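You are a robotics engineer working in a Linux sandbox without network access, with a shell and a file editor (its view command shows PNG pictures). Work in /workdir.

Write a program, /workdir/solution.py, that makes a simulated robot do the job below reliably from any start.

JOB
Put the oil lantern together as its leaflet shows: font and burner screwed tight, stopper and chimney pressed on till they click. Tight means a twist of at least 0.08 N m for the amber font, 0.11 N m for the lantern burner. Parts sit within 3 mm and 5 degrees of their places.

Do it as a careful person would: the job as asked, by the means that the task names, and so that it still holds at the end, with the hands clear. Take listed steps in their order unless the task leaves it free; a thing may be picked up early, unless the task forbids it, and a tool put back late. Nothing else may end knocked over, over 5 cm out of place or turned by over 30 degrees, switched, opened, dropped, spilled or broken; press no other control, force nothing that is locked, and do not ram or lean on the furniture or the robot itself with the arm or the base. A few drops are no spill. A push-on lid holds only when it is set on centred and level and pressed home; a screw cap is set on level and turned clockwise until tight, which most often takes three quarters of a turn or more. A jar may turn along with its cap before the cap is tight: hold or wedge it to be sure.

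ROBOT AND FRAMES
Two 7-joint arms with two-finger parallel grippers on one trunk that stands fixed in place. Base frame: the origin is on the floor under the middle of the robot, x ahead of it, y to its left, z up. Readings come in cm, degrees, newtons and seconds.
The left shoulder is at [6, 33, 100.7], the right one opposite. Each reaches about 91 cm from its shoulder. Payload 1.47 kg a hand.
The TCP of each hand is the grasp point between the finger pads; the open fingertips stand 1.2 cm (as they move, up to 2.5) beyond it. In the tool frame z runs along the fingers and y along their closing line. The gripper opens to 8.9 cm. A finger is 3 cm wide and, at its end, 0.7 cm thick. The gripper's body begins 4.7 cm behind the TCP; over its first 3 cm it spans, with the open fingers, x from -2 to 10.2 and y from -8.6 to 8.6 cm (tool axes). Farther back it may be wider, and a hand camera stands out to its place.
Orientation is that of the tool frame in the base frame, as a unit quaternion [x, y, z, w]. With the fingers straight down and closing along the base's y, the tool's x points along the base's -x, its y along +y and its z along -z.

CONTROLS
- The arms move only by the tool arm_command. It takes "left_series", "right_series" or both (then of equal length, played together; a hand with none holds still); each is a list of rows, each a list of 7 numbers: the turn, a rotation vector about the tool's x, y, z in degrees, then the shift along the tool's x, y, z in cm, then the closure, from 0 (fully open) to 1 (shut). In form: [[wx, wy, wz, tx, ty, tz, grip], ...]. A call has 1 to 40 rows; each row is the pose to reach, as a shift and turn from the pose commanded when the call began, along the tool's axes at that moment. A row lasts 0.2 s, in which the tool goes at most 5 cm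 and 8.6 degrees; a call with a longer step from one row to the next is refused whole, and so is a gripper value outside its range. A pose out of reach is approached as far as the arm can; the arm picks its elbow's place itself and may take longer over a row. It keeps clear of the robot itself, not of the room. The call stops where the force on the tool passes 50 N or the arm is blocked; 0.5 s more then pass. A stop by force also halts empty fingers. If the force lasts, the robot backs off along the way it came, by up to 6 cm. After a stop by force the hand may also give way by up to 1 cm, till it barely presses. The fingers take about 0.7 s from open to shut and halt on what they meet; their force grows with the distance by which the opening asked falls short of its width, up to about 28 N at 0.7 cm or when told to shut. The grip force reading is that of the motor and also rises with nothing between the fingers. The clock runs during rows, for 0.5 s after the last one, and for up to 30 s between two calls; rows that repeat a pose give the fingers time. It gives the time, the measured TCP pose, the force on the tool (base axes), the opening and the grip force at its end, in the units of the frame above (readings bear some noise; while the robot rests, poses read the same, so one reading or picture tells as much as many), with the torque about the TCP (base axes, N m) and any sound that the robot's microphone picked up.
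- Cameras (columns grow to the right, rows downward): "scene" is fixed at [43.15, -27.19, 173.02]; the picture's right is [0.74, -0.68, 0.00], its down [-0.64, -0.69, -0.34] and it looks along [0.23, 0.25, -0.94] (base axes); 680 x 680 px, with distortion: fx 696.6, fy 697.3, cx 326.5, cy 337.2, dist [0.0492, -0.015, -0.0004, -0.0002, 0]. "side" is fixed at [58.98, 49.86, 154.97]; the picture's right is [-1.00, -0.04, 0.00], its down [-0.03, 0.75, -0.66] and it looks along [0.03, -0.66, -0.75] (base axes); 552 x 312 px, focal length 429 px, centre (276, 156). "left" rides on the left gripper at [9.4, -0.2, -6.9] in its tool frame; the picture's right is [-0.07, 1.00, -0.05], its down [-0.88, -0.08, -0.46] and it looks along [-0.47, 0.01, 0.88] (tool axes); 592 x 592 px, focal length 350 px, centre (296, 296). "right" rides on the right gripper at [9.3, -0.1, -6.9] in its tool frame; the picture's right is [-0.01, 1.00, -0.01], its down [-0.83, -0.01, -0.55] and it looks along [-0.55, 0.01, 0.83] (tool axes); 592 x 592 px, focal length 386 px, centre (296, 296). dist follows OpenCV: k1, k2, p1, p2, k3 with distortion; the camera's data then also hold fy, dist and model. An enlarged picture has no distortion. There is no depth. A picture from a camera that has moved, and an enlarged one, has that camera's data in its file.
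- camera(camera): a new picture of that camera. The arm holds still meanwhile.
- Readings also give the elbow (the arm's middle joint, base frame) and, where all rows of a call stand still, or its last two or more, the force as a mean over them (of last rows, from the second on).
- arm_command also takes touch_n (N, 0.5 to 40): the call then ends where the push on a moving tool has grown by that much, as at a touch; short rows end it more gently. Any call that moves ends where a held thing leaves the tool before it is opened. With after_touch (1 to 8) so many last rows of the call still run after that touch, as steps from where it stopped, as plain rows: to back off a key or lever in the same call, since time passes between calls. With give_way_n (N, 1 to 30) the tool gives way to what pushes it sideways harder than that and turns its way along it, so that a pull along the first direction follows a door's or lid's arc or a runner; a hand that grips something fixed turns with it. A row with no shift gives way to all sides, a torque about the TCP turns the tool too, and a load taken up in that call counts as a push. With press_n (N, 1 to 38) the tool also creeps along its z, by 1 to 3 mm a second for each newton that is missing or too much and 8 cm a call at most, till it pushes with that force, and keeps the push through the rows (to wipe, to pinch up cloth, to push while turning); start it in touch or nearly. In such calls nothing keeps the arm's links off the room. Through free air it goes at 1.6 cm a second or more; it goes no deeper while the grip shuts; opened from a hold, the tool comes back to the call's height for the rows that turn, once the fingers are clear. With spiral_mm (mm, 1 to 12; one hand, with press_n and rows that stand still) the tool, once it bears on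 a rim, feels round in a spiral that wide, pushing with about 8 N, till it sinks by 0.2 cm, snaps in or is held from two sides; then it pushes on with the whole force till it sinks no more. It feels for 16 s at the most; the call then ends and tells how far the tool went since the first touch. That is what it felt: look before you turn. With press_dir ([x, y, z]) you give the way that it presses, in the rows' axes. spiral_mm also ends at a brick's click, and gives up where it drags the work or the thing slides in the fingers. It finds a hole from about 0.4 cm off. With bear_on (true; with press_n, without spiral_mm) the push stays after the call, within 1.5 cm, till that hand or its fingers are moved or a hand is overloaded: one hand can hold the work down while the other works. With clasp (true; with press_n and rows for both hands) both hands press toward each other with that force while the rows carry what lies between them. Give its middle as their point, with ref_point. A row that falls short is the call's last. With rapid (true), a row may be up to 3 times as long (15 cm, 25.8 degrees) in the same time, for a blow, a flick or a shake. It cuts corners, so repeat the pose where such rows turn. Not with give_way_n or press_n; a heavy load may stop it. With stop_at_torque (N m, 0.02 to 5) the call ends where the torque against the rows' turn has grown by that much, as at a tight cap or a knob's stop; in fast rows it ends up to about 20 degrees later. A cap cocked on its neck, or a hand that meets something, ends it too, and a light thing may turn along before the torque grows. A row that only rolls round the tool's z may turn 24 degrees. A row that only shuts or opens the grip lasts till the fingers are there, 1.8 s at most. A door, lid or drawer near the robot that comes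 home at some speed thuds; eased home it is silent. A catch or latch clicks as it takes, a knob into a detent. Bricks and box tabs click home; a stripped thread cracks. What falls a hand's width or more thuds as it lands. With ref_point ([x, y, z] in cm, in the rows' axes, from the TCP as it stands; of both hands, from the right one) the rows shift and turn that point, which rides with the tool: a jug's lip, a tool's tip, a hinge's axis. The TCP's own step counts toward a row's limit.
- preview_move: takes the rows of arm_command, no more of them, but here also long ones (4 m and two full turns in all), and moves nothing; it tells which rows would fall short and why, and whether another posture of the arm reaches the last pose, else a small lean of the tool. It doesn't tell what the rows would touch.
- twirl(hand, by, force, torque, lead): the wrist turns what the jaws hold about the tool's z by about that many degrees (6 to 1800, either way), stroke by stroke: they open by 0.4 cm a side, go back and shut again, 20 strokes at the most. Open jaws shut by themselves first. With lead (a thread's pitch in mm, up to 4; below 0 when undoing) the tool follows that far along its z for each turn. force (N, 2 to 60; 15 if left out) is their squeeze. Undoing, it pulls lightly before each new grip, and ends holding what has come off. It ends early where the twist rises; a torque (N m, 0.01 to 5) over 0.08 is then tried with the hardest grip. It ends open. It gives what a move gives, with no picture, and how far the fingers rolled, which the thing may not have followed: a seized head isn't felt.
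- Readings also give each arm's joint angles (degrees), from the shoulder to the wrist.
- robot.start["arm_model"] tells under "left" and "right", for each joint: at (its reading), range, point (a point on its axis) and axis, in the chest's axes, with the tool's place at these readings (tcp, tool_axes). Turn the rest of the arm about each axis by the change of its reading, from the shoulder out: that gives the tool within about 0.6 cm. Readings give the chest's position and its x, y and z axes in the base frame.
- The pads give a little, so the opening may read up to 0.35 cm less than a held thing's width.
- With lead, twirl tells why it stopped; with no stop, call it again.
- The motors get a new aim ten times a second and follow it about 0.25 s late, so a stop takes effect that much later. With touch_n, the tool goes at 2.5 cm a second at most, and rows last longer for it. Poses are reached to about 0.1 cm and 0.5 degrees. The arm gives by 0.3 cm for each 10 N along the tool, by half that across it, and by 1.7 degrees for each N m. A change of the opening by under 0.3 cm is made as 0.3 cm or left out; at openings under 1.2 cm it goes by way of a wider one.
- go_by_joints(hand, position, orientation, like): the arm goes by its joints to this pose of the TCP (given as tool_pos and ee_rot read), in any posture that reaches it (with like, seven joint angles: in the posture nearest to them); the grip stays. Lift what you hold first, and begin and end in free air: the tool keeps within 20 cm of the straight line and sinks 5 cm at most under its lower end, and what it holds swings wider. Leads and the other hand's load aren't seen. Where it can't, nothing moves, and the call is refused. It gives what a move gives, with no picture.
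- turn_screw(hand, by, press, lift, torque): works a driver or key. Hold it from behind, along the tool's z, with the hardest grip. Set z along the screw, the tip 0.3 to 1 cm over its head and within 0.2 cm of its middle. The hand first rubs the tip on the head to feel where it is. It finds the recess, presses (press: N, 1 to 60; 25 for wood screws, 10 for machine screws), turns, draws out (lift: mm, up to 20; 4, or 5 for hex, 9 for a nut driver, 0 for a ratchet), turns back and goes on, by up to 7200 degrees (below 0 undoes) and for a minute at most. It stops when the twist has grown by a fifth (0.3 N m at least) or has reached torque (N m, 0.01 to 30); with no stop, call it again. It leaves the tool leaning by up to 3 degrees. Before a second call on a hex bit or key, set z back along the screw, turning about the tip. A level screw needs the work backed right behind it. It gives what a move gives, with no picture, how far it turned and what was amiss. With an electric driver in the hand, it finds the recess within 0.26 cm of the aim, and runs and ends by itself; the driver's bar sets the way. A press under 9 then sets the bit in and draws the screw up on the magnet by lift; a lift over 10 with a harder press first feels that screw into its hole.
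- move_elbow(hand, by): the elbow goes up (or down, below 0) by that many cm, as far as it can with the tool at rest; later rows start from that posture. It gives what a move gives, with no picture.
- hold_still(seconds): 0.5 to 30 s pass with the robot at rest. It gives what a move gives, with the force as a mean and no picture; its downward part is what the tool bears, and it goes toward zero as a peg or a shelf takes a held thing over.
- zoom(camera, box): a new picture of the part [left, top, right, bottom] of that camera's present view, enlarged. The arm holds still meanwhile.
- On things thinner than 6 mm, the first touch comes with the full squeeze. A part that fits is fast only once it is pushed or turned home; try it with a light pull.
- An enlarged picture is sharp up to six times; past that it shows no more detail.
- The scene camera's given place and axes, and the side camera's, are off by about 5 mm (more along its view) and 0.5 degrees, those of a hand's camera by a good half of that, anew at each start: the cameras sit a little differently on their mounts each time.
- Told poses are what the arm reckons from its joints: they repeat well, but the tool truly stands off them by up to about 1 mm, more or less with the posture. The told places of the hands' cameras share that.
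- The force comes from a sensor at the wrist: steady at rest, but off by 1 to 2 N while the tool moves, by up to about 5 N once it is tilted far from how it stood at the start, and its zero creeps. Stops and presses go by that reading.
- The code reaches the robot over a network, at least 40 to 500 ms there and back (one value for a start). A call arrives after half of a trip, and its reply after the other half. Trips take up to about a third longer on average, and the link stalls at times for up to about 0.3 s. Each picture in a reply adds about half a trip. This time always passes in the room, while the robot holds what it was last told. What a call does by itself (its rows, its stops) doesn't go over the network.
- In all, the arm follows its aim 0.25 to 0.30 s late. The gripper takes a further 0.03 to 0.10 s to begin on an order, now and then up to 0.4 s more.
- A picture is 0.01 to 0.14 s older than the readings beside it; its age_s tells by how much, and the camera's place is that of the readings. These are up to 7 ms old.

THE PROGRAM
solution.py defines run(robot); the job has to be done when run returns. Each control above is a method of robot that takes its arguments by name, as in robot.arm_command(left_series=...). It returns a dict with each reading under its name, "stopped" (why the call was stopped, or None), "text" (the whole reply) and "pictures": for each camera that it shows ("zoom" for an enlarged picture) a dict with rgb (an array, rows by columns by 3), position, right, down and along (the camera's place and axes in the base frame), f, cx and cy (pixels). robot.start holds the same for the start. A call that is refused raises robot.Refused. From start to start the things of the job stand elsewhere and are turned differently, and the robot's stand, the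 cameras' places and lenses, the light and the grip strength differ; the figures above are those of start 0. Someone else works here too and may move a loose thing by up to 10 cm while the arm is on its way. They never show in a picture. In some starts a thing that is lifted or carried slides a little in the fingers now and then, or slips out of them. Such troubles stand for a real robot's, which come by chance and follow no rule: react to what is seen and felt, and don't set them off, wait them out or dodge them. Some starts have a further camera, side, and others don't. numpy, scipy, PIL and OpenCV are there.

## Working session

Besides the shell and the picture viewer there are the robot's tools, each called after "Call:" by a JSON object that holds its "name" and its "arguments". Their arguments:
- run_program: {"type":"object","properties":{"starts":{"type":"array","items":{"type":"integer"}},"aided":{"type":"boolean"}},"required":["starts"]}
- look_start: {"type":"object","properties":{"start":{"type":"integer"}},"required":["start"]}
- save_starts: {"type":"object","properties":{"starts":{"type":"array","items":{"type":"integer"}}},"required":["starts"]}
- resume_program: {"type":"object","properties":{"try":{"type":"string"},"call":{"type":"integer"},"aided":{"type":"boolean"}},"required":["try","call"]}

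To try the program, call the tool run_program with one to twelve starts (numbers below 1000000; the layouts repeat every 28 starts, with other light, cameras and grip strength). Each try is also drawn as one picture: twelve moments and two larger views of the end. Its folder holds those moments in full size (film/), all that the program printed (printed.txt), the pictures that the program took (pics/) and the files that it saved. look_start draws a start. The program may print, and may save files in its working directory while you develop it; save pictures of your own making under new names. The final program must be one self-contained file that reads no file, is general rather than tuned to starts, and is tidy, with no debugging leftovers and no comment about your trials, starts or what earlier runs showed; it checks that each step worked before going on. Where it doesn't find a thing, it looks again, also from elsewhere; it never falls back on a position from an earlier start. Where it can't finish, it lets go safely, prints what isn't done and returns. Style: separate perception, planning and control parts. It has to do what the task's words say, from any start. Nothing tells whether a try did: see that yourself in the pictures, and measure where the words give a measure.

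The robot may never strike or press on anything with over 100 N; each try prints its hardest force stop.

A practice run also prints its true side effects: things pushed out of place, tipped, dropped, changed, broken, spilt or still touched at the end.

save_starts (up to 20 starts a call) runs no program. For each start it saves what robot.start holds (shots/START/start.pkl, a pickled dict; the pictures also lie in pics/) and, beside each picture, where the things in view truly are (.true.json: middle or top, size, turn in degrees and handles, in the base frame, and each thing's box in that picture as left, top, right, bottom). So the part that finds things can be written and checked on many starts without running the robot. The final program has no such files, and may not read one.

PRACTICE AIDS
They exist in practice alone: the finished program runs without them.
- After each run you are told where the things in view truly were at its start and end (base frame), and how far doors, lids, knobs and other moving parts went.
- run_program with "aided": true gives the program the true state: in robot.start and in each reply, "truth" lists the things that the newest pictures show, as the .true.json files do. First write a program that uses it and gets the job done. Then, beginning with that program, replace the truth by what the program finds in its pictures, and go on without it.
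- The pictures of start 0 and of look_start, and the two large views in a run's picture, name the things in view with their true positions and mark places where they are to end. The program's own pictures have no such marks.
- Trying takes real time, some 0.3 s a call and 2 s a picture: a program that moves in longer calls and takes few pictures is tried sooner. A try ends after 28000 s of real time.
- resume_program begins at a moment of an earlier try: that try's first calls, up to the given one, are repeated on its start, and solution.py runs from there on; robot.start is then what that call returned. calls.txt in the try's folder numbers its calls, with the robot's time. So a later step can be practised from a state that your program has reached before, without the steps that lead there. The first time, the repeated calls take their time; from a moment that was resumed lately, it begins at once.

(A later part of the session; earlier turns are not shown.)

```bash
cd /workdir && cat src/f_plan.py
```

```text
# ----------------------------------------------------------------------------------------
# Planning
# ----------------------------------------------------------------------------------------

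# Before these parts the lantern is moved if need be: how far from the shoulder it should
# stand at most, and the gaps wished between it and loose parts.
SITES = {"font": (66, {"chimney": 3}), "wick": (61, {"wick": 7, "spreader": 7, "chimney": 5, "shade": 4})}
ALL_ROUND = range(0, 360, 10)


def hand_axes(azimuth, tilt):
    """Fingers down with the camera toward azimuth, the fingers leaning that way by tilt."""
    return rotation(azimuth * UP) @ rotation([0, -tilt, 0]) @ np.diag([1.0, -1.0, -1.0])


def grips(name, scale):
    """Ways to hold an upright part: a cost and the part's pose in the tool frame, the cheapest first."""
    part, ways = PARTS[name], []
    sides = (-1, 1) if part.aside else (0,)
    for tilt, tips, across, side in itertools.product(range(0, 56, 5), part.tips, part.across, sides):
        if part.aside:
            x, higher = 0.0, -np.sin(np.radians(tilt))
        else:
            x = min(across, -tilt / 30) if across <= 0 else across
            x = max(x, -0.8)
            higher = (1.35 + x) * np.sin(np.radians(tilt))
        if abs(higher) < 0.46:
            axes = hand_axes(0, tilt)
            edge = [x, side * part.aside * scale, fingertip(part.width * scale)]
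            cost = tilt + 12 * part.tips.index(tips) + 4 * part.across.index(across)
            ways.append((cost, Pose((tips * scale + higher) * UP - axes @ edge, axes).inverse()))
    return sorted(ways, key=lambda way: way[0])


def odd_grips(name, scale):
    """Ways to hold a part that has fallen over, out to the corners of the pads."""
    part = PARTS[name]
    contacts = ((0, 0.0, 0.6), (8, -0.8, 0.5), (8, 0.8, 0.5), (20, -1.0, 0.25), (20, 1.0, 0.25))
    for waist, tilt, (cost, x, depth) in itertools.product(part.waists, range(-180, 180, 5), contacts):
        axes, contact = hand_axes(0, tilt), [x, 0, fingertip(part.width * scale) - depth]
        yield cost, Pose(waist * scale * UP - axes @ contact, axes).inverse()


def resting(shape, lean):
    """A part's pose when it touches the level of the origin with that lean, its middle right above."""
    R = rotation([0, lean, 0])
    return Pose(np.array([-R[0] @ shape.middle, 0, -(shape.skin() @ R[2]).min()]), R)


def set_upright(tool, grip, place):
    """The tool pose nearest to tool in its turn that stands the held part upright on place."""
    R = swing((tool @ grip).axis, UP) @ tool.R
    return Pose(place - R @ grip.p, R)


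def lookouts(level, near):
    """Places spread over the table, those nearest to near first."""
    places = [np.array([x, y, level]) for x in (54, 74) for y in range(-40, 41, 20)]
    return sorted(places, key=lambda place: flat(place - near))


def taut(values):
    """The lowest arch that lies over all the values."""
    arch = np.array(values, float)
    for i, j in itertools.combinations(range(len(arch)), 2):
        arch[i:j + 1] = np.maximum(arch[i:j + 1], np.linspace(values[i], values[j], j - i + 1))
    return arch


@dataclass
class Transfer:
    """The tool poses that bring a part to its goal, and how far it can then be turned clockwise."""
    cost: float
    goal: Pose
    pick: Pose
    place: Pose
    sweep: float


class Planner:
    """Plans the poses and paths of one arm."""
    WRIST_BEHIND = 24.68
    WRIST_ASIDE = 7.6
    STRETCHED = 64.85
    FOLDED = 15.0
    MOST_ROLL = 145

    def __init__(self, shoulder):
        self.shoulder = shoulder

    def outward(self, point):
        return azimuth_of(point - self.shoulder)

    def roll(self, tool):
        """How far the camera is turned from pointing away from the shoulder."""
        return wrap(azimuth_of(tool.R[:, 1]) + 90 - self.outward(tool.p))

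    def slack(self, tool):
        """How much farther the arm could stretch or fold."""
        x, y, z = tool.into(self.shoulder)
        span = np.hypot(np.hypot(x, y) - self.WRIST_ASIDE, z + self.WRIST_BEHIND)
        return min(self.STRETCHED - span, span - self.FOLDED)

    def rest(self):
        side = np.sign(self.shoulder[1])
        return Pose(self.shoulder + [22, 9 * side, 7.5], hand_axes(10 * side, 0))

    def leaned(self, tool, angle):
        return tool.turned(rotation(angle * heading(self.outward(tool.p) - 90)), tool.p)

    def _lift_and_lean(self, bench, tool, cloud, margin):
        """How far to raise a pose till the cloud is over all things, and to lean it to stay in reach."""
        for lean in range(0, 31, 2):
            pose = self.leaned(tool, lean)
            points = pose.out(cloud)
            lift = max(0.0, (bench.skyline(points, margin) - points[:, 2]).max())
            if self.slack(pose.shifted(lift * UP)) > 0.5:
                break
        return lift, lean

    def above(self, bench, tool, cloud, margin=1.5):
        lift, lean = self._lift_and_lean(bench, tool, cloud, margin)
        return self.leaned(tool, lean).shifted(lift * UP)

    def aloft(self, bench, tool, cloud):
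        """The pose raised till it clears any loose part, wherever that may stand by now."""
        return self.above(bench, tool.shifted(max(0.0, bench.level + 19 - tool.p[2]) * UP), cloud)

    def line(self, start, roll, end):
        """Poses from start to end; the wrist, now at roll, turns the way that its range allows."""
        turn = self.outward(end.p) + self.roll(end) - self.outward(start.p) - roll
        rest = turn_of(rotation(-turn * UP) @ end.R @ start.R.T)
        count = int(max(np.linalg.norm(end.p - start.p) / 1.0, abs(turn) / 6, np.linalg.norm(rest) / 4)) + 2
        return [Pose(start.p + k * (end.p - start.p), rotation(k * turn * UP) @ rotation(k * rest) @ start.R)
                for k in np.linspace(0, 1, count)]

    def route(self, bench, start, roll, end, cloud, margin, low=False):
        """A path from start to end over what is in the way; a low one keeps near the table where it can."""
        line = self.line(start, roll, end)
        if low:
            bottom = min(start.p[2], end.p[2])
            line[1:-1] = [pose.shifted((bottom - pose.p[2]) * UP) for pose in line[1:-1]]
        lifts, leans = np.transpose([self._lift_and_lean(bench, pose, cloud, margin) for pose in line])
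        heights, steps = lifts + [pose.p[2] for pose in line], np.arange(len(line))
        if low:
            heights = (heights - 2.5 * (abs(steps - steps[:, None]) - 1).clip(0)).max(1)
        return [self.leaned(Pose(np.r_[pose.p[:2], height], pose.R), lean)
                for pose, height, lean in zip(line, heights if low else taut(heights), taut(leans))] + [end]

    def carrying(self, bench, start, roll, end, cloud, margin):
        """The route on which a fall would do a load least harm: low, and round things rather than over them."""
        def harm(path):
            points = np.array([pose.p for pose in [start, *path]])
            return np.linalg.norm(np.diff(points, axis=0), axis=1) @ (2 + points[1:, 2] - points[:, 2].min())
        routes = [self.route(bench, start, roll, end, cloud, margin, True)]
        span = flat(start.p - end.p)
        for distance, azimuth in itertools.product((6, 11), range(0, 360, 30)):
            via = start.shifted(distance * heading(azimuth))
            if max(distance, flat(via.p - end.p) - 2) < span and bench.inside(via.p) > 5 and self.slack(via) > 1:
                routes.append(self.route(bench, start, roll, via, cloud, margin, True)[:-1]
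                              + self.route(bench, via, self.roll(via), end, cloud, margin, True))
        return min(routes, key=harm)

    def way_out(self, bench, points):
        """The shortest level shift that gets points from under other things."""
        ways = [k / 2 * heading(azimuth) for k in range(8) for azimuth in ALL_ROUND]
        return next((way for way in ways if (bench.skyline(points + way, 0.3) < points[:, 2] + 1).all()), ways[0])

    def awkwardness(self, bench, tool, cloud, bodies, lift):
        """The cost of working at a pose that is come to from lift above; infinite if it can't be done."""
        ahead, aside, up = tool.axis @ rotation(self.outward(tool.p) * UP)
        tilt, bank = np.degrees([np.arctan2(ahead, -up), np.arcsin(min(abs(aside), 1))])
        if not -30 < tilt < 66 or bank > 36:
            return np.inf
        slack, roll = min(self.slack(tool), self.slack(tool.shifted(lift * UP))), abs(self.roll(tool))
        if slack < 0.4 or roll > self.MOST_ROLL:
            return np.inf
        points = tool.out(cloud)
        if (points[:, 2] < bench.floor(points) + np.maximum(0.06, -0.04 * cloud[:, 2])).any():
            return np.inf
        gap = min((shape.clearance(pose.into(points)).min() for shape, pose in bodies), default=1.0)
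        if gap < 0.1:
            return np.inf
        return 0.06 * roll + 0.3 * max(0.0, bank - 12) + 5 * max(0.0, 2.0 - slack) + 100 * max(0.0, 0.4 - gap)

    def best_turn(self, bench, pose, turns, grip, cloud, bodies, lift, sweep=0):
        """Cost, tool pose and free clockwise sweep for the best of the turns, which are 10 degrees apart."""
        tools = [pose @ Pose(np.zeros(3), rotation(turn * UP)) @ grip.inverse() for turn in turns]
        costs = np.array([self.awkwardness(bench, tool, cloud, bodies, lift) for tool in tools])
        options = [(np.take(costs, range(k - steps, k + 1), mode="wrap").max() + 0.25 * (sweep - 10 * steps),
                    tool, 10 * steps) for k, tool in enumerate(tools) for steps in range(sweep // 10 + 1)]
        return min(options, key=lambda option: option[0])

    def transfer(self, bench, name, goal, turns=ALL_ROUND, lift=1.0, sweep=0):
        """The best way to bring a part to goal, turned by one of turns."""
        part = PARTS[name]
        cloud = hand_cloud(part.width * bench.scale + 2 * part.room)
        here = bench.bodies()
        there = bench.bodies(without=bench.along_with(name))
        between_spokes = [a + b for a in (0, 120, 240) for b in (0, -10, 10, -20, 20)]
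        best = None
        for cost, grip in grips(name, bench.scale):
            if best is not None and cost >= best.cost:
                break
            taking, pick, _ = self.best_turn(bench, bench.poses[name], between_spokes if part.aside else ALL_ROUND,
                                              grip, cloud, here, 2.5)
            if best is None or cost + taking < best.cost:
                grip = pick.inverse() @ bench.poses[name]
                setting, place, free = self.best_turn(bench, goal, turns, grip, cloud, there, lift, sweep)
                if best is None or cost + taking + setting < best.cost:
                    best = Transfer(cost + taking + setting, goal, pick, place, free)
        if np.isinf(best.cost):
            raise Hemmed(f"there is no way to take the {name} and set it down")
        return best

    def fitting(self, bench, name):
        """The transfer of a part to its seat. The ring may follow the burner clockwise, and must miss the stopper."""
        part = PARTS[name]
        goal = facing(Pose(bench.seat(name)), azimuth_of(bench.pose(part.host).R[:, 0]))
        turns = [a + b for a in (0, 120, 240) for b in (0, 12, 25)] if part.aside else ALL_ROUND
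        top = max(bench.poses[other].p[2] + bench.shapes[other].height for other in bench.lantern)
        return self.transfer(bench, name, goal, turns, top + 2 - goal.p[2], 160 if part.torque else 0)

    def shifting(self, bench, farthest, wishes):
        """The transfer of the lantern to its best site."""
        name = bench.handle()
        return self.transfer(bench, name, bench.poses[name].shifted(self.way_to_site(bench, farthest, wishes)))

    def turning(self, bench):
        """The transfer of the lantern that turns its filler away from the arm."""
        font = bench.poses["font"]
        return self.transfer(bench, "font", facing(font, self.outward(font.p)), range(-40, 41, 10))

    def faces_away(self, pose):
        return abs(wrap(azimuth_of(pose.R[:, 0]) - self.outward(pose.p))) <= 80

    def fingertips_at(self, bench, name, point, width, *holds):
        """The best pose with the fingertips round or on a point of a part; holds are (place across them, tilt)."""
        cloud, bodies = hand_cloud(width), bench.bodies(without=[name])
        for across, tilt in holds:
            hold = Pose(np.array([across, 0, fingertip(width)]), hand_axes(0, tilt).T)
            cost, tool, _ = self.best_turn(bench, Pose(point), ALL_ROUND, hold, cloud, bodies, 1.0)
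            if np.isfinite(cost):
                return tool
        raise Trouble(f"the fingertips can't get at the {name}")

    def viewpoint(self, bench, name, tool, cloud, camera_at, load):
        """A pose near tool from which the hand's camera sees a part past the load (shape and grip)."""
        shape, target = bench.shapes[name], bench.pose(name)
        others = [body for body in bench.bodies() if body[0] is not shape]
        ahead = heading(azimuth_of(tool.R[:, 0]))
        poses = [self.above(bench, tool.shifted(-back * ahead), cloud) for back in range(13)]
        counts = np.array([len(camera_at(pose).visible_edges(shape, target, [(load[0], pose @ load[1]), *others])[0])
                           * (self.slack(pose) > 0.3) for pose in poses])
        return poses[np.argmax(counts >= 0.88 * counts.max())]

    def looking_at(self, point, distance, tilt=12, bank=0, roll=0, aside=(2.5, 0)):
        """A pose with the point that far before the hand, as near to these angles as the arm reaches."""
        tools = []
        for lean in sorted(range(-10, 56), key=lambda lean: abs(lean - tilt)):
            axes = hand_axes(self.outward(point), lean) @ rotation([bank, 0, 0]) @ rotation(roll * UP)
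            tools.append(Pose(point - axes @ [*aside, distance], axes))
        return max(tools, key=lambda tool: min(self.slack(tool), 1.5))

    def vantages(self, bench, name, point, cloud, camera_at):
        """The two poses from which the hand's camera sees most of a part that has its middle at a point."""
        shape, others = bench.shapes[name], bench.bodies(without=bench.along_with(name))
        poses = [self.aloft(bench, self.looking_at(point, 16, tilt, bank), cloud)
                 for tilt in (12, 40) for bank in (25, -25, 0)]

        def hidden(pose):
            return round(4 * (~camera_at(pose).unhidden(point + shape.skin() - shape.middle, others)).mean())
        return sorted((pose for pose in poses if self.slack(pose) > 0.5), key=hidden)[:2]

    def calibration_poses(self, point):
        views = [(19, 12, 0, 0, (0, 10)), (19, 12, 0, 0, (0, -10)), (23, 15, 28), (23, 15, -28), (25, 42),
                 (20, -8), (20, 12, 0, -110), (30, 12), (20, 12, 0, 110), (18, 12)]
        return [self.looking_at(point, *view) for view in views]

    def way_to_site(self, bench, farthest, wishes):
        """The shift to the best place for the lantern: near enough, with the wished gaps to the loose parts."""
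        now, radius = bench.poses["foot"].p, max(bench.shapes[name].radius for name in bench.lantern)
        ticks = np.arange(-30, 30.1, 0.25)
        places = now + np.stack(np.meshgrid(ticks, ticks, 0.0), -1).reshape(-1, 3)
        gaps = [(bench.off_holder(places) - bench.shapes["foot"].radius, 1.0)]
        gaps += [(bench.shapes[name].gap(pose, places) - radius, wishes.get(name, 1.5))
                 for name, pose in bench.poses.items() if bench.has_landed(name)]
        cost = 0.02 * flat(places - now) + 0.3 * (flat(places - now) > 0)
        cost += 10 * np.maximum(3.5 - bench.inside(places), 0)
        cost += 0.5 * np.maximum(flat(places - self.shoulder) - farthest, 0) ** 2
        for gap, wish in gaps:
            cost += 2 * np.maximum(1 - gap / wish, 0) ** 2 + 100 * np.maximum(0.6 - gap, 0)
        return places[cost.argmin()] - now


class Righting:
    """Plans the next move that gets a fallen part back on its feet."""

    def __init__(self, planner, bench, name):
        self.planner, self.bench, self.name = planner, bench, name
        self.part, self.shape = PARTS[name], bench.shapes[name]
        self.cloud = hand_cloud(self.part.width * bench.scale + 2 * self.part.room)
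        self.others = bench.bodies(without=[name])
        self.spots = list(self.free_spots())

    def room(self, places):
        """How far places lie from other things and from where the table may end."""
        gaps = [shape.gap(pose, places) for shape, pose in self.others]
        return np.min([*gaps, self.bench.off_holder(places), self.bench.inside(places) + 1], axis=0)

    def free_spots(self):
        """Places on the table that have room for the part, the best first."""
        ticks = np.arange(-50.0, 51)
        now = np.r_[self.bench.poses[self.name].out(self.shape.middle)[:2], self.bench.level]
        places = now + np.stack(np.meshgrid(ticks, ticks, 0.0), -1).reshape(-1, 3)
        room = self.room(places) - self.shape.radius
        too_far = np.maximum(flat(places - self.planner.shoulder) - 64, 0)
        merit = np.where(room > 0.8, np.minimum(room, 6) - 0.05 * flat(places - now) - 0.3 * too_far, -np.inf)
        while np.isfinite(merit.max()):
            spot = places[merit.argmax()]
            merit[flat(places - spot) < 3] = -np.inf
            yield spot

    def picks(self, lying, turns):
        """Cost, grip and tool pose of each way to take the part if it lies so."""
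        bodies = self.bench.supposing(self.name, lying).bodies()
        ways = [(cost, grip, *self.planner.best_turn(self.bench, lying, turns, grip, self.cloud, bodies, 2.5))
                for cost, grip in odd_grips(self.name, self.bench.scale)]
        return [(cost + taking, grip, tool) for cost, grip, taking, tool, _ in ways if np.isfinite(taking)]

    def transfers(self, picks, spot, lean, turns, cost=0.0):
        """The transfers that set the part down on a spot with that lean."""
        pose = resting(self.shape, lean)
        for taking, grip, pick in picks:
            cloud = np.vstack([self.cloud, grip.out(self.shape.skin() + 0.4 * pose.R[2])])
            setting, place, _ = self.planner.best_turn(self.bench, Pose(spot), turns, grip @ pose.inverse(), cloud,
                                                       self.others, 2.5)
            if np.isfinite(setting):
                yield Transfer(cost + taking + setting, place @ grip, pick, place, 0)

    def standing(self, picks):
        for spot in self.spots[:8]:
            found = [transfer for k in (-1, -0.5, 0, 0.5, 1)
                     for transfer in self.transfers(picks, spot, k * self.part.steady, ALL_ROUND[::2], 12 * abs(k))]
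            if found:
                return found
        return []

    def laying(self, picks, spot, azimuth):
        """The transfers that lay the part with its top to that azimuth; from its head it is just tipped over."""
        lean = max(self.part.lying, (self.part.lying + self.bench.poses[self.name].lean) / 2 - 15)
        return [*self.transfers(picks, spot, lean, [azimuth]), *self.transfers(picks, spot, -lean, [azimuth + 180])]

    def options(self):
        """Transfers that stand the part up; else that lay it where this can be done, or at least in the open."""
        picks = self.picks(self.bench.poses[self.name], range(0, 360, 5))
        yield self.standing(picks)
        for aside, spot in itertools.product((0, -15, 15, -30, 30), self.spots):
            azimuth = self.planner.outward(spot) + 180 + aside
            found = self.laying(picks, spot, azimuth)
            laid = Pose(spot, rotation(azimuth * UP)) @ resting(self.shape, self.part.lying)
            if found and self.standing(self.picks(laid, [180])):
                yield found
        for aside, spot in itertools.product((0, -80, 80, 180), self.spots[:8]):
            yield self.laying(picks, spot, self.planner.outward(spot) + 180 + aside)

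    def plan(self):
        for found in filter(None, self.options()):
            return min(found, key=lambda transfer: transfer.cost)
        raise Hemmed(f"there is no way to stand the {self.name} up")

    def dragging(self):
        """The pose with the shut fingertips on top of the part, and the way to draw it into the open."""
        skin = self.bench.poses[self.name].out(self.shape.skin())
        top = skin[skin[:, 2] > skin[:, 2].max() - 0.05].mean(0)
        way = max(4 * heading(ALL_ROUND), key=lambda way: sum(self.room(skin + way / k).min() * k for k in (1, 2, 4)))
        holds = (0.0, 0), (-1.0, 0), (1.0, 0), (-1.4, 12), (-1.4, 24)
        return self.planner.fingertips_at(self.bench, self.name, top, 0.0, *holds), way
```

```bash
cd /workdir && cat src/g_control.py
```

```text
# ----------------------------------------------------------------------------------------
# Control
# ----------------------------------------------------------------------------------------

class Arm:
    """Moves one arm and reads its senses."""
    GIVE = np.array([0.025, 0.025, 0.065])

    def __init__(self, robot, side):
        self.robot, self.side = robot, side
        self.reply = robot.start
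        self.model = robot.start["arm_model"][side]
        self.chest = Pose(np.array(robot.start["chest position"]), np.transpose(robot.start["chest axes"]))
        self.offsets = np.zeros(7)
        self.shoulder = self.axes[0, 0]
        self.roll_sign = -np.sign(self.axes[-1, 1] @ self.tool.axis)
        self.closure = 0.0
        self.holding = 0.0
        self.clicked = False
        self.loosened = False
        self.zero = self.force

    def _reading(self, name):
        return np.array(self.reply[f"{self.side}_{name}"], float)

    @property
    def axes(self):
        return joint_axes(self.chest, self.model, self._reading("joint angles"))

    @property
    def error(self):
        return misreading(self.axes, self.offsets)

    @property
    def tool(self):
        return self.error @ Pose(self._reading("tool_pos"), Rotation.from_quat(self._reading("ee_rot")).as_matrix())

    @property
    def width(self):
        return float(self._reading("gripper_width"))

    @property
    def force(self):
        return self._reading("mean force" if f"{self.side}_mean force" in self.reply else "ft_force")

    @property
    def push(self):
        """The force on the tool since it was last tared."""
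        return self.force - self.zero

    @property
    def twist(self):
        return float(self._reading("moment")[2])

    @property
    def wrist(self):
        return self.roll_sign * self._reading("joint angles")[-1]

    @property
    def bent_back(self):
        return self._reading("joint angles")[5] < 0

    @property
    def contorted(self):
        """Whether the elbow has swung far aside, or the wrist is bent back or turned over."""
        angles = abs(self._reading("joint angles"))
        return angles[2] > 60 or angles[4] > 100 or self.bent_back

    def _call(self, control, **arguments):
        try:
            self.reply = getattr(self.robot, control)(**arguments)
        except self.robot.Refused as refusal:
            raise Trouble(f"the robot refused a move: {refusal}") from refusal
        for sound in re.findall("snap|click|pop", str(self.reply.get("heard"))):
            self.loosened |= sound == "pop" and not self.clicked
            self.clicked = sound != "pop"
        if self.holding and (self.width < 0.7 * self.holding or "left the tool" in str(self.reply["stopped"])):
            self.holding = 0.0
            raise Slipped("a part slipped out of the fingers")
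        return self.reply["stopped"]

    def _play(self, poses, base, **options):
        rows = [[*turn_of(base.R.T @ pose.R), *base.into(pose.p), self.closure] for pose in poses]
        return self._call("arm_command", **{f"{self.side}_series": np.array(rows).tolist()}, **options)

    def follow(self, path, stride=3.5, **options):
        """Goes through the poses at up to stride a row, and tells why it stopped early, if it did."""
        path = [self.tool, *path]
        legs = [(a, b.p - a.p, turn_of(b.R @ a.R.T)) for a, b in zip(path, path[1:])]
        marks = np.cumsum([0.0] + [max(np.linalg.norm(shift) / stride, np.linalg.norm(turn) / 7.5, 1e-6)
                                   for _, shift, turn in legs])
        steps = np.ones(int(np.ceil(marks[-1])))
        if not options and marks[-1] > 0.3:
            steps = np.r_[0.3, 0.6, steps, 0.6, 0.3]
        rows = []
        for at in np.interp(np.cumsum(steps) / steps.sum() * marks[-1], marks, range(len(marks))):
            leg = min(int(at), len(legs) - 1)
            start, shift, turn = legs[leg]
            rows.append(Pose(start.p + (at - leg) * shift, rotation((at - leg) * turn) @ start.R))
        rows = [path[0], *rows, path[-1], path[-1]]
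        for first in range(1, len(rows), 40):
            stopped = self._play(rows[first:first + 40], rows[first - 1], **options)
            if stopped:
                return stopped
        return None

    def go(self, path, stride=3.5):
        stopped = self.follow(path, stride)
        if stopped:
            self.wait()
            raise Trouble(f"the arm was stopped: {stopped}")
        if np.linalg.norm(self.tool.p - path[-1].p) > 1.5 or np.linalg.norm(turn_of(self.tool.R.T @ path[-1].R)) > 12:
            raise Trouble("the arm fell short of its aim")

    def settle(self, pose):
        """Takes out what the sticking joints leave of the sideways error."""
        for _ in range(4):
            error = self.tool.p - pose.p
            if flat(error) < 0.04:
                break
            self.go([pose.shifted([0.15, 0.15, 0.3]), pose.shifted(0.03 * unit(error))], 0.5)

    def shift(self, by, stride=1.5):
        self.go([self.tool.shifted(by)], stride)

    def wait(self):
        self._call("hold_still", seconds=0.5)

    def tare(self):
        self.zero = self.force

    def lower(self, distance, stride, touch=3.0):
        """Goes straight down, and tells whether it touched something."""
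        stopped = self.follow([self.tool.shifted(-distance * UP)], stride, touch_n=touch)
        if stopped:
            self.wait()
        return bool(stopped)

    def press(self, force, travel):
        """Pushes down ever harder, yielding sideways, up to that force, that travel or a click."""
        clicked, bottom = self.clicked, self.tool.p[2] - travel
        for _ in range(4 + int(force / 2.5)):
            push = self.push
            if self.clicked != clicked or self.tool.p[2] < bottom or (push[2] > force - 1 and flat(push) < 2):
                break
            self.shift(self.GIVE * [*push[:2], -np.clip(force - push[2], -5, 5)])

    def unload(self, force=0.0):
        """Backs off till the tool bears no more than that force."""
        for _ in range(8):
            push = self.push - force * UP
            if push[2] < 1.0 and flat(push) < 1.2:
                break
            self.shift(self.GIVE * [*push[:2], np.clip(0.8 * push[2], 0, 12)])

    def _bearing_down(self, force):
        return dict(press_n=force, press_dir=(-UP @ self.tool.R).tolist())

    def feel_in(self):
        self._play([self.tool] * 3, self.tool, spiral_mm=4, **self._bearing_down(6))

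    def turn(self, about, angle, step, force, **options):
        """Turns clockwise about an upright axis while bearing down; tells why it stopped early."""
        axis, count = -UP @ self.tool.R, int(np.ceil(angle / step))
        rows = [[*(axis * angle * k / count), 0, 0, 0, self.closure] for k in range(1, count + 1)]
        pivot = self.tool.into([*about[:2], self.tool.p[2]])
        return self._call("arm_command", **{f"{self.side}_series": np.array(rows).tolist()}, ref_point=pivot.tolist(),
                          **self._bearing_down(force), **options)

    def tighten(self, torque, force, most=70):
        """Turns clockwise by steps while bearing down, and tells whether the twist came to torque."""
        slack, turned = self.twist, 0.0
        self.press(force, 0.3)
        while self.twist - slack < torque and turned < most:
            step = 1.0 + turned / 8
            self.go([self.tool.turned(rotation(-step * UP), self.tool.p)])
            turned += step
        return self.twist - slack >= torque

    def twirl(self, angle, torque):
        self.holding = 0.0
        stopped = self._call("twirl", hand=self.side, by=angle, force=15, torque=torque, lead=1.4)
        self.closure = 1 - self.width / FULL_OPENING
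        return stopped

    def open(self, width):
        self.holding, self.closure = 0.0, float(np.clip(1 - width / FULL_OPENING, 0, 1))
        for _ in range(3):
            if abs(self.width - width) < 0.2:
                break
            self._play([self.tool], self.tool)

    def grip(self, width):
        """Shuts the fingers, and tells whether they hold something of that width."""
        self.closure = 1.0
        self._play([self.tool] * 3, self.tool)
        self.holding = self.width if abs(self.width - width) < 0.4 else 0.0
        return bool(self.holding)

    def swing_to(self, pose):
        """Rises to the height of a pose and goes there by the joints, into a posture with the elbow up."""
        if pose.p[2] - self.tool.p[2] > 1:
            self.shift((pose.p[2] - self.tool.p[2]) * UP, 3.5)
        for ahead, higher in itertools.product((0, 8, 14), (0, 4, 8)):
            with suppress(Trouble):
                self._call("go_by_joints", hand=self.side, position=(pose.p + [ahead, 0, higher]).tolist(),
                           orientation=Rotation.from_matrix(pose.R).as_quat().tolist(), like=[0, -30, 0, 130, 0, 60, 0])
                break
        self.go([pose])
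```

```bash
cd /workdir && cat src/h_job.py
```

```text
# ----------------------------------------------------------------------------------------
# The job
# ----------------------------------------------------------------------------------------

class Job:
    """Fits the parts with the hand that is nearer to them, while the other one keeps out of the way."""
    LOW, HIGH = np.array([30.0, -75.0, 62.0]), np.array([100.0, 75.0, 86.0])
    ATTEMPTS = 8

    def __init__(self, robot):
        arms = [Arm(robot, side) for side in ("left", "right")]
        self.hands = [(arm, Eye(robot, arm.side, arm), Planner(arm.shoulder)) for arm in arms]
        self.arm, self.eye, self.planner = self.hands[0]
        self.scene = Eye(robot, "scene")
        self.bench = None
        self.taken = {}     # where the parts in the hand stood
        self.origin = None  # the tool's pose when it took them
        self.load = None    # points on them, in the tool frame
        self.to_do = [name for name, part in PARTS.items() if part.host]

    # Moving about

    def cloud(self):
        """Points on the hand and on what it carries."""
        cloud = hand_cloud(self.arm.width)
        return np.vstack([cloud, self.load]) if self.arm.holding else cloud

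    def camera_at(self, tool):
        return self.eye.camera((tool, self.arm.width))

    def roll(self):
        return self.arm.wrist + wrap(self.planner.roll(self.arm.tool) - self.arm.wrist)

    def go_straight(self, pose):
        self.arm.go(self.planner.line(self.arm.tool, self.roll(), pose))

    def travel(self, *poses, margin=1.4):
        """Goes through the poses. A load is carried slowly and low, so that a fall does it little harm."""
        path, roll = [self.arm.tool], self.roll()
        route, stride = (self.planner.carrying, 2.2) if self.arm.holding else (self.planner.route, 3.5)
        for pose in poses:
            path += route(self.bench, path[-1], roll, pose, self.cloud(), margin)
            roll = self.planner.roll(pose)
        self.arm.go(path, stride)

    def cross_to(self, pose):
        """Brings the empty hand high over the table to a pose, or as near above it as things allow."""
        if self.arm.contorted:
            self.park()
        high = [self.planner.aloft(self.bench, tool, self.cloud()) for tool in (self.arm.tool, pose)]
        self.travel(*high, self.planner.above(self.bench, pose, self.cloud()))

    def rise(self, margin):
        """Goes straight up till the hand is that far clear of all things."""
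        self.arm.go([self.planner.above(self.bench, self.arm.tool, self.cloud(), k * margin) for k in (0.1, 1.0)], 1.5)

    def park(self):
        """Takes the arm out of the scene camera's view, and brings its elbow back up."""
        rest = self.planner.rest()
        if flat(self.arm.tool.p - rest.p) < 2:
            return
        if not self.bench:
            self.go_straight(rest)
        else:
            with suppress(Trouble):
                self.travel(self.planner.aloft(self.bench, self.arm.tool, self.cloud()))
            if not self.arm.bent_back:
                self.travel(rest, margin=3.0)
        self.arm.swing_to(rest)

    # Finding things

    def ring_guesses(self):
        """Where to seek the ring: where the scene camera shows it, and then all over the table."""
        for _ in range(3):
            yield self.scene.spot_ring(self.LOW, self.HIGH, np.arange(self.LOW[2], self.HIGH[2] + 1, 3))
        middle = (self.LOW + self.HIGH) / 2
        yield from lookouts(middle[2], middle)

    def get_bearings(self):
        """Clears the scene camera's view, and learns from the shade ring how the cameras and the table stand."""
        for arm, _, planner in self.hands:
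            arm.swing_to(planner.rest())
        for count, guess in enumerate(self.ring_guesses()):
            self.arm, self.eye, self.planner = min(self.hands, key=lambda hand: flat(guess - hand[0].shoulder))
            self.bench = None
            with suppress(Trouble):
                self.bench = self.calibrate(guess)
                self.park()
                self.scene.align(self.bench)
                return
            if self.bench and count:
                return
            self.park()
        raise Lost("the shade ring is not to be found")

    def calibrate(self, guess):
        """Looks at the ring from all round, which tells how the camera sits, the kit's size and the table's height."""
        shape, sightings = Shape(1.0, **KIT["ring"]), []
        self.go_straight(self.planner.looking_at(guess, 30))
        ring = self.eye.spot_ring(guess - 18, guess + 18, guess[2] + np.arange(-8, 9))
        ring = self.eye.sight_ring(shape, ring, 2.2, 0.06)[1].p
        for pose in self.planner.calibration_poses(ring):
            self.go_straight(pose)
            view, seen = self.eye.sight_ring(shape, ring, 2.2, 0.06)
            sightings.append((self.arm.axes, view.told, view.pose.inverse() @ seen))
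        self.eye.correction, self.arm.offsets, scale, ring = solve_mount(sightings)
        return Bench(scale, Pose(ring))

    def survey(self, doubtful=()):
        """Finds the lantern and all loose parts; the hand seeks the doubtful ones and what the scene camera misses."""
        bench, hand, before = self.bench, self.arm.tool.p, dict(self.bench.poses)
        near = {name: (bench.poses[name].p + hand) / 2 for name in doubtful}
        self.park()
        missing = self.scene.survey(bench, bench.things(), self.LOW, self.HIGH)
        top, *loose = bench.things()
        moved = [name for name in loose if doubtful and flat(bench.poses[name].p - before[name].p) > 1]
        if doubtful and top not in missing:
            self.face(top)
            with suppress(Lost):
                bench.note(top, self.look(top))
        for name in dict.fromkeys([*doubtful, *missing, *moved]):
            if name in bench.things():
                self.search(name, near.get(name, bench.poses.get(name, bench.poses["ring"]).p))

    def leads(self, name, near):
        """Points at which a part may lie: where it was seen last, its seat, and what shows all over the table."""
        bench, middle = self.bench, self.bench.shapes[name].middle
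        if name in bench.poses:
            yield bench.poses[name].out(middle)
        if name == self.to_do[0] and "foot" in bench.poses:
            yield bench.seat(name) + middle
        for place in [near * [1, 1, 0] + bench.level * UP, *lookouts(bench.level, near)]:
            self.park()
            yield from self.scene.leads(bench, name, place)
            pose = self.planner.aloft(bench, self.planner.looking_at(place, 25), self.cloud())
            if self.planner.slack(pose) > 0.5:
                self.cross_to(pose)
                yield from self.eye.leads(bench, name, place)

    def search(self, name, near):
        """Finds a part that may lie any way up, looking at each lead from two sides."""
        bench, shape = self.bench, self.bench.shapes[name]
        self.arm.open(6.0)
        for point in self.leads(name, near):
            views = []
            for vantage in self.planner.vantages(bench, name, point, self.cloud(), self.camera_at):
                self.cross_to(vantage)
                views.append(self.eye.close_up(point[None], 1.3 * shape.extent + 1.2))
            pose = len(views) > 1 and find_any_way_up(views, bench, name, point)
            if pose and bench.is_set_on(name, pose):
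                return bench.note_set_on(name, pose)
            if pose:
                return bench.note(name, pose)
        raise Gone(f"the {name} is nowhere to be found")

    def face(self, name, roll=0):
        top = self.bench.pose(name).out(self.bench.shapes[name].height * UP)
        self.cross_to(self.planner.looking_at(top, max(10.0, self.bench.level + 19 - top[2]), roll=roll))

    def look(self, name, **options):
        """The exact pose of a part near the hand, which looks from other sides if it has to."""
        for roll in (0, -80, 80):
            with suppress(Lost):
                return self.eye.locate(self.bench, name, 1.0, **options)
            self.face(name, roll)
        return self.eye.locate(self.bench, name, 2.0, **options)

    # Handling parts

    def reach_down(self, pose):
        """Brings the open fingers from above to a pose, without touching anything."""
        over = Pose(self.planner.above(self.bench, pose, self.cloud(), 1.0).p, pose.R)
        self.travel(over, margin=1.0)
        self.arm.settle(over)
        if self.arm.lower(self.arm.tool.p[2] - pose.p[2], 0.45, touch=5.0):
            self.arm.go([over])
            raise Trouble("the fingers met something on their way down")
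        self.arm.tare()

    def take(self, name, plan):
        """Grips a part as plan() tells; returns that plan and the true grip."""
        part, bench, arm = PARTS[name], self.bench, self.arm
        arm.open(part.width * bench.scale + 2 * part.room)
        self.scene.glance(bench)
        self.cross_to(plan().pick)
        bench.note(name, self.look(name))
        self.scene.glance(bench)
        transfer = plan()
        self.reach_down(transfer.pick)
        self.origin = arm.tool
        if not arm.grip(part.width * bench.scale):
            raise Trouble(f"the fingers missed the {name}")
        self.taken = {one: bench.poses.pop(one) for one in bench.along_with(name)}
        self.load = np.vstack([self.origin.into(pose.out(bench.skin(one) - 0.15 * part.aside * UP))
                               for one, pose in self.taken.items()])
        return transfer, self.origin.inverse() @ self.taken[name]

    def lift(self):
        raised = self.arm.tool.shifted(1.0 * UP)
        self.arm.go([raised, raised.shifted(self.planner.way_out(self.bench, raised.out(self.load)))], 0.6)

    def let_go(self, room):
        self.taken = {}
        self.arm.open(min(self.arm.width + 2 * room, FULL_OPENING))
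        self.rise(1.5)

    def set_down(self, pose):
        self.travel(pose.shifted(1.2 * UP))
        self.arm.settle(pose.shifted(1.2 * UP))
        self.arm.lower(1.3, 0.1, touch=2.0)

    def put_back(self):
        """Sets what the hand carries down where it was taken, and gets the hand clear."""
        if self.arm.holding and self.taken:
            with suppress(Slipped):
                self.set_down(self.origin)
        self.bench.poses.update(self.taken)
        self.let_go(0.5 * (self.arm.closure == 1))

    def stand_up(self, name):
        """Gets a part that has fallen over back on its feet, in as many moves as that takes."""
        bench, arm = self.bench, self.arm
        for _ in range(self.ATTEMPTS):
            transfer, grip = self.take(name, lambda: Righting(self.planner, bench, name).plan())
            self.lift()
            self.set_down(transfer.place)
            bench.poses[name] = arm.tool @ grip
            self.let_go(PARTS[name].room)
            self.search(name, transfer.goal.p)
            if not bench.has_fallen(name):
                return
        raise Trouble(f"the {name} does not stay upright")

    def draw_out(self, name):
        """Draws a part into the open, with the shut fingertips on top of it."""
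        top, way = Righting(self.planner, self.bench, name).dragging()
        self.arm.open(0.0)
        self.cross_to(top)
        self.arm.tare()
        self.set_down(top)
        self.arm.press(3.0, 0.4)
        self.arm.shift(way, 0.2)
        self.bench.poses[name] = self.bench.poses[name].shifted(0.75 * way)
        self.rise(1.5)

    def make_room(self, name):
        """Frees a part that is hemmed in: takes the lantern out of its way, or else the part itself."""
        if self.bench.has_landed(name) and not self.find_site(61, {"chimney": 5, name: 12}):
            self.draw_out(name)

    def find_site(self, farthest, wishes):
        """Brings the lantern to a better site, and tells whether there was one."""
        if not self.planner.way_to_site(self.bench, farthest, wishes).any():
            return False
        self.move_lantern(lambda: self.planner.shifting(self.bench, farthest, wishes))
        return True

    def turn_filler_away(self):
        self.face("font")
        self.bench.note("font", self.look("font", with_filler=True))
        if not self.planner.faces_away(self.bench.poses["font"]):
            self.move_lantern(lambda: self.planner.turning(self.bench))

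    def move_lantern(self, plan):
        """Carries the lantern just over the table, as plan() tells."""
        name, bench, arm = self.bench.handle(), self.bench, self.arm
        transfer, grip = self.take(name, plan)
        self.lift()
        self.travel(set_upright(transfer.place, grip, transfer.goal.p).shifted(0.7 * UP), margin=0.5)
        arm.lower(1.5, 0.12)
        arm.press(1.0, 1.0)
        motion, centre = arm.tool @ self.origin.inverse(), self.taken[name].p
        turn, shift = rotation(azimuth_of(motion.R[:, 0]) * UP), (motion.out(centre) - centre) * [1, 1, 0]
        bench.poses.update({one: pose.turned(turn, centre).shifted(shift) for one, pose in self.taken.items()})
        self.let_go(PARTS[name].room)

    def set_on(self, name):
        """Fetches a part and sets it on its seat."""
        part, bench, arm = PARTS[name], self.bench, self.arm
        shape = bench.shapes[name]
        transfer, grip = self.take(name, lambda: self.planner.fitting(bench, name))
        self.lift()
        for attempt, aside in enumerate((0, 0, 30, -30, 0)):
            place = set_upright(transfer.place, grip, bench.seat(name)).turned(rotation(aside * UP), bench.seat(name))
            self.travel(self.planner.viewpoint(bench, part.host, place, self.cloud(), self.camera_at, (shape, grip)))
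            try:
                grip = self.eye.held(bench, name, grip)
                self.load = grip.out(bench.skin(name))
                host = self.eye.locate(bench, part.host, 0.8 + 0.3 * attempt, held=[(shape, arm.tool @ grip)])
            except Lost:
                continue
            bench.note(part.host, host)
            if self.insert(name, set_upright(transfer.place, grip, bench.seat(name)), feel=attempt > 1):
                break
        else:
            raise Trouble(f"the {name} does not go into its seat")
        pose = Pose(bench.seat(name) + part.short * bench.scale * UP, (arm.tool @ grip).R)
        if arm.holding:
            with suppress(Slipped):
                if transfer.sweep:
                    arm.turn(bench.seat(name), transfer.sweep, 5, 5)
                if part.clicks:
                    arm.press(10, 0.25)
                arm.unload(2.0)
                pose = arm.tool @ grip
        bench.note_set_on(name, pose)
        self.let_go(part.room)

    def insert(self, name, home, feel):
        """Lowers the held part toward the tool pose home, and tells whether it went or dropped in."""
        part, arm = PARTS[name], self.arm
        entry, short = part.entry * self.bench.scale, part.short * self.bench.scale

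        def is_in():
            return arm.tool.p[2] - home.p[2] - short < min(0.25, (entry - short) / 2)
        over = home.shifted((entry + 0.3) * UP)
        self.travel(over)
        with suppress(Slipped):
            arm.settle(over)
            arm.tare()
            arm.lower(entry + 0.3 - short + 0.15, 0.07)
            if not is_in():
                arm.press(5, entry)
            if not is_in() and feel:
                arm.feel_in()
            if not is_in() and arm.push[2] < 3:
                arm.lower(arm.tool.p[2] - home.p[2] - short + 0.1, 0.07)
            if not is_in():
                arm.unload()
                return False
        return True

    def screw(self, name):
        """Runs a part down its thread and tightens it, bearing down so that the foot stays put."""
        part, bench, arm = PARTS[name], self.bench, self.arm
        width = part.width * bench.scale
        for _ in range(6):
            arm.open(width + 2 * part.room)
            pose = self.look(name, lean=2.0, rise=0.3)
            tips = pose.out((part.tips[-1] + 0.1) * bench.scale * UP)
            bench.note(name, Pose(tips, pose.R))
            self.reach_down(self.planner.fingertips_at(bench, name, tips, width, (0.0, 0)))
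            height, tight = arm.tool.p[2], False
            if arm.twirl(800, 0.08):
                arm.go([arm.tool.turned(rotation(-k * self.roll() * UP), arm.tool.p) for k in (0.5, 1.0)])
                arm.tare()
                tight = arm.grip(width) and arm.tighten(part.torque, 12)
                arm.unload()
            bench.poses[name].p[2] = max(pose.p[2] + arm.tool.p[2] - height, bench.seat(name)[2])
            arm.open(width + 2 * part.room)
            self.rise(1.5)
            if tight:
                return
        raise Trouble(f"the {name} does not get tight")

    def press_home(self, name):
        """Presses on top of a part with the fingertips till it clicks."""
        bench, arm, shape = self.bench, self.arm, self.bench.shapes[name]
        width = 2.0 * bench.scale if name == "chimney" else 0.0
        pose = self.look(name, lean=3.0, rise=0.2)
        top = self.planner.fingertips_at(bench, name, pose.out(shape.height * UP), width, (PARTS[name].across[0], 0))
        arm.open(width)
        self.travel(top.shifted(0.4 * UP))
        arm.settle(top.shifted(0.4 * UP))
        arm.tare()
        arm.lower(0.8, 0.08)
        arm.press(42, 0.6)
        arm.unload()
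        self.rise(1.5)
        self.let_go(1.3)
        if not arm.clicked:
            raise Trouble(f"the {name} does not click")

    def check(self, name):
        """Makes sure by sight that a part sits within 3 mm and 5 degrees; a loose one that doesn't is set on anew."""
        part, bench = PARTS[name], self.bench
        pose = self.look(name, lean=2.0, rise=0.3)
        rims = bench.shapes[name].rims[:, 1].mean() * UP
        if part.torque:
            bench.poses[name] = Pose(bench.seat(name))
            bench.note(name, Pose(pose.out(rims), pose.R))
        if np.linalg.norm(pose.out(rims) - rims - bench.seat(name)) > 0.3 or pose.lean > 5:
            if not part.torque and not part.clicks:
                bench.lantern.remove(name)
                bench.note(name, pose)
                self.set_on(name)
            raise Trouble(f"the {name} does not sit right")

    # The whole

    def fit(self, name):
        bench = self.bench
        if name in bench.lantern:
            self.face(name)
        else:
            if name == "stopper":
                self.turn_filler_away()
            if name in SITES:
                self.find_site(*SITES[name])
            if bench.has_fallen(name):
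                self.stand_up(name)
            self.arm.clicked = False
            self.set_on(name)
        if PARTS[name].torque:
            self.screw(name)
        if PARTS[name].clicks and not self.arm.clicked:
            self.press_home(name)
        self.check(name)

    def persist(self, name):
        """Fits a part; after a mishap it lets go, finds all things anew and tries again."""
        self.arm.clicked, mishap = False, None
        for _ in range(self.ATTEMPTS):
            try:
                if mishap:
                    self.put_back()
                    if isinstance(mishap, Hemmed):
                        self.make_room(name)
                    self.survey([name])
                return self.fit(name)
            except Trouble as trouble:
                mishap = trouble
        raise mishap

    def run(self):
        try:
            self.get_bearings()
            self.survey()
            self.bench.note_layout()
            while self.to_do:
                self.persist(self.to_do[0])
                self.to_do.pop(0)
        except Exception as trouble:
            print(f"Not done: {trouble}. Still to be fitted: {', '.join(self.to_do)}.")
        if self.arm.loosened:
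            print("Not done: a part that had clicked home was heard to come loose.")
        if self.bench:
            with suppress(Trouble):
                self.put_back()
                self.park()


def run(robot):
    Job(robot).run()
```

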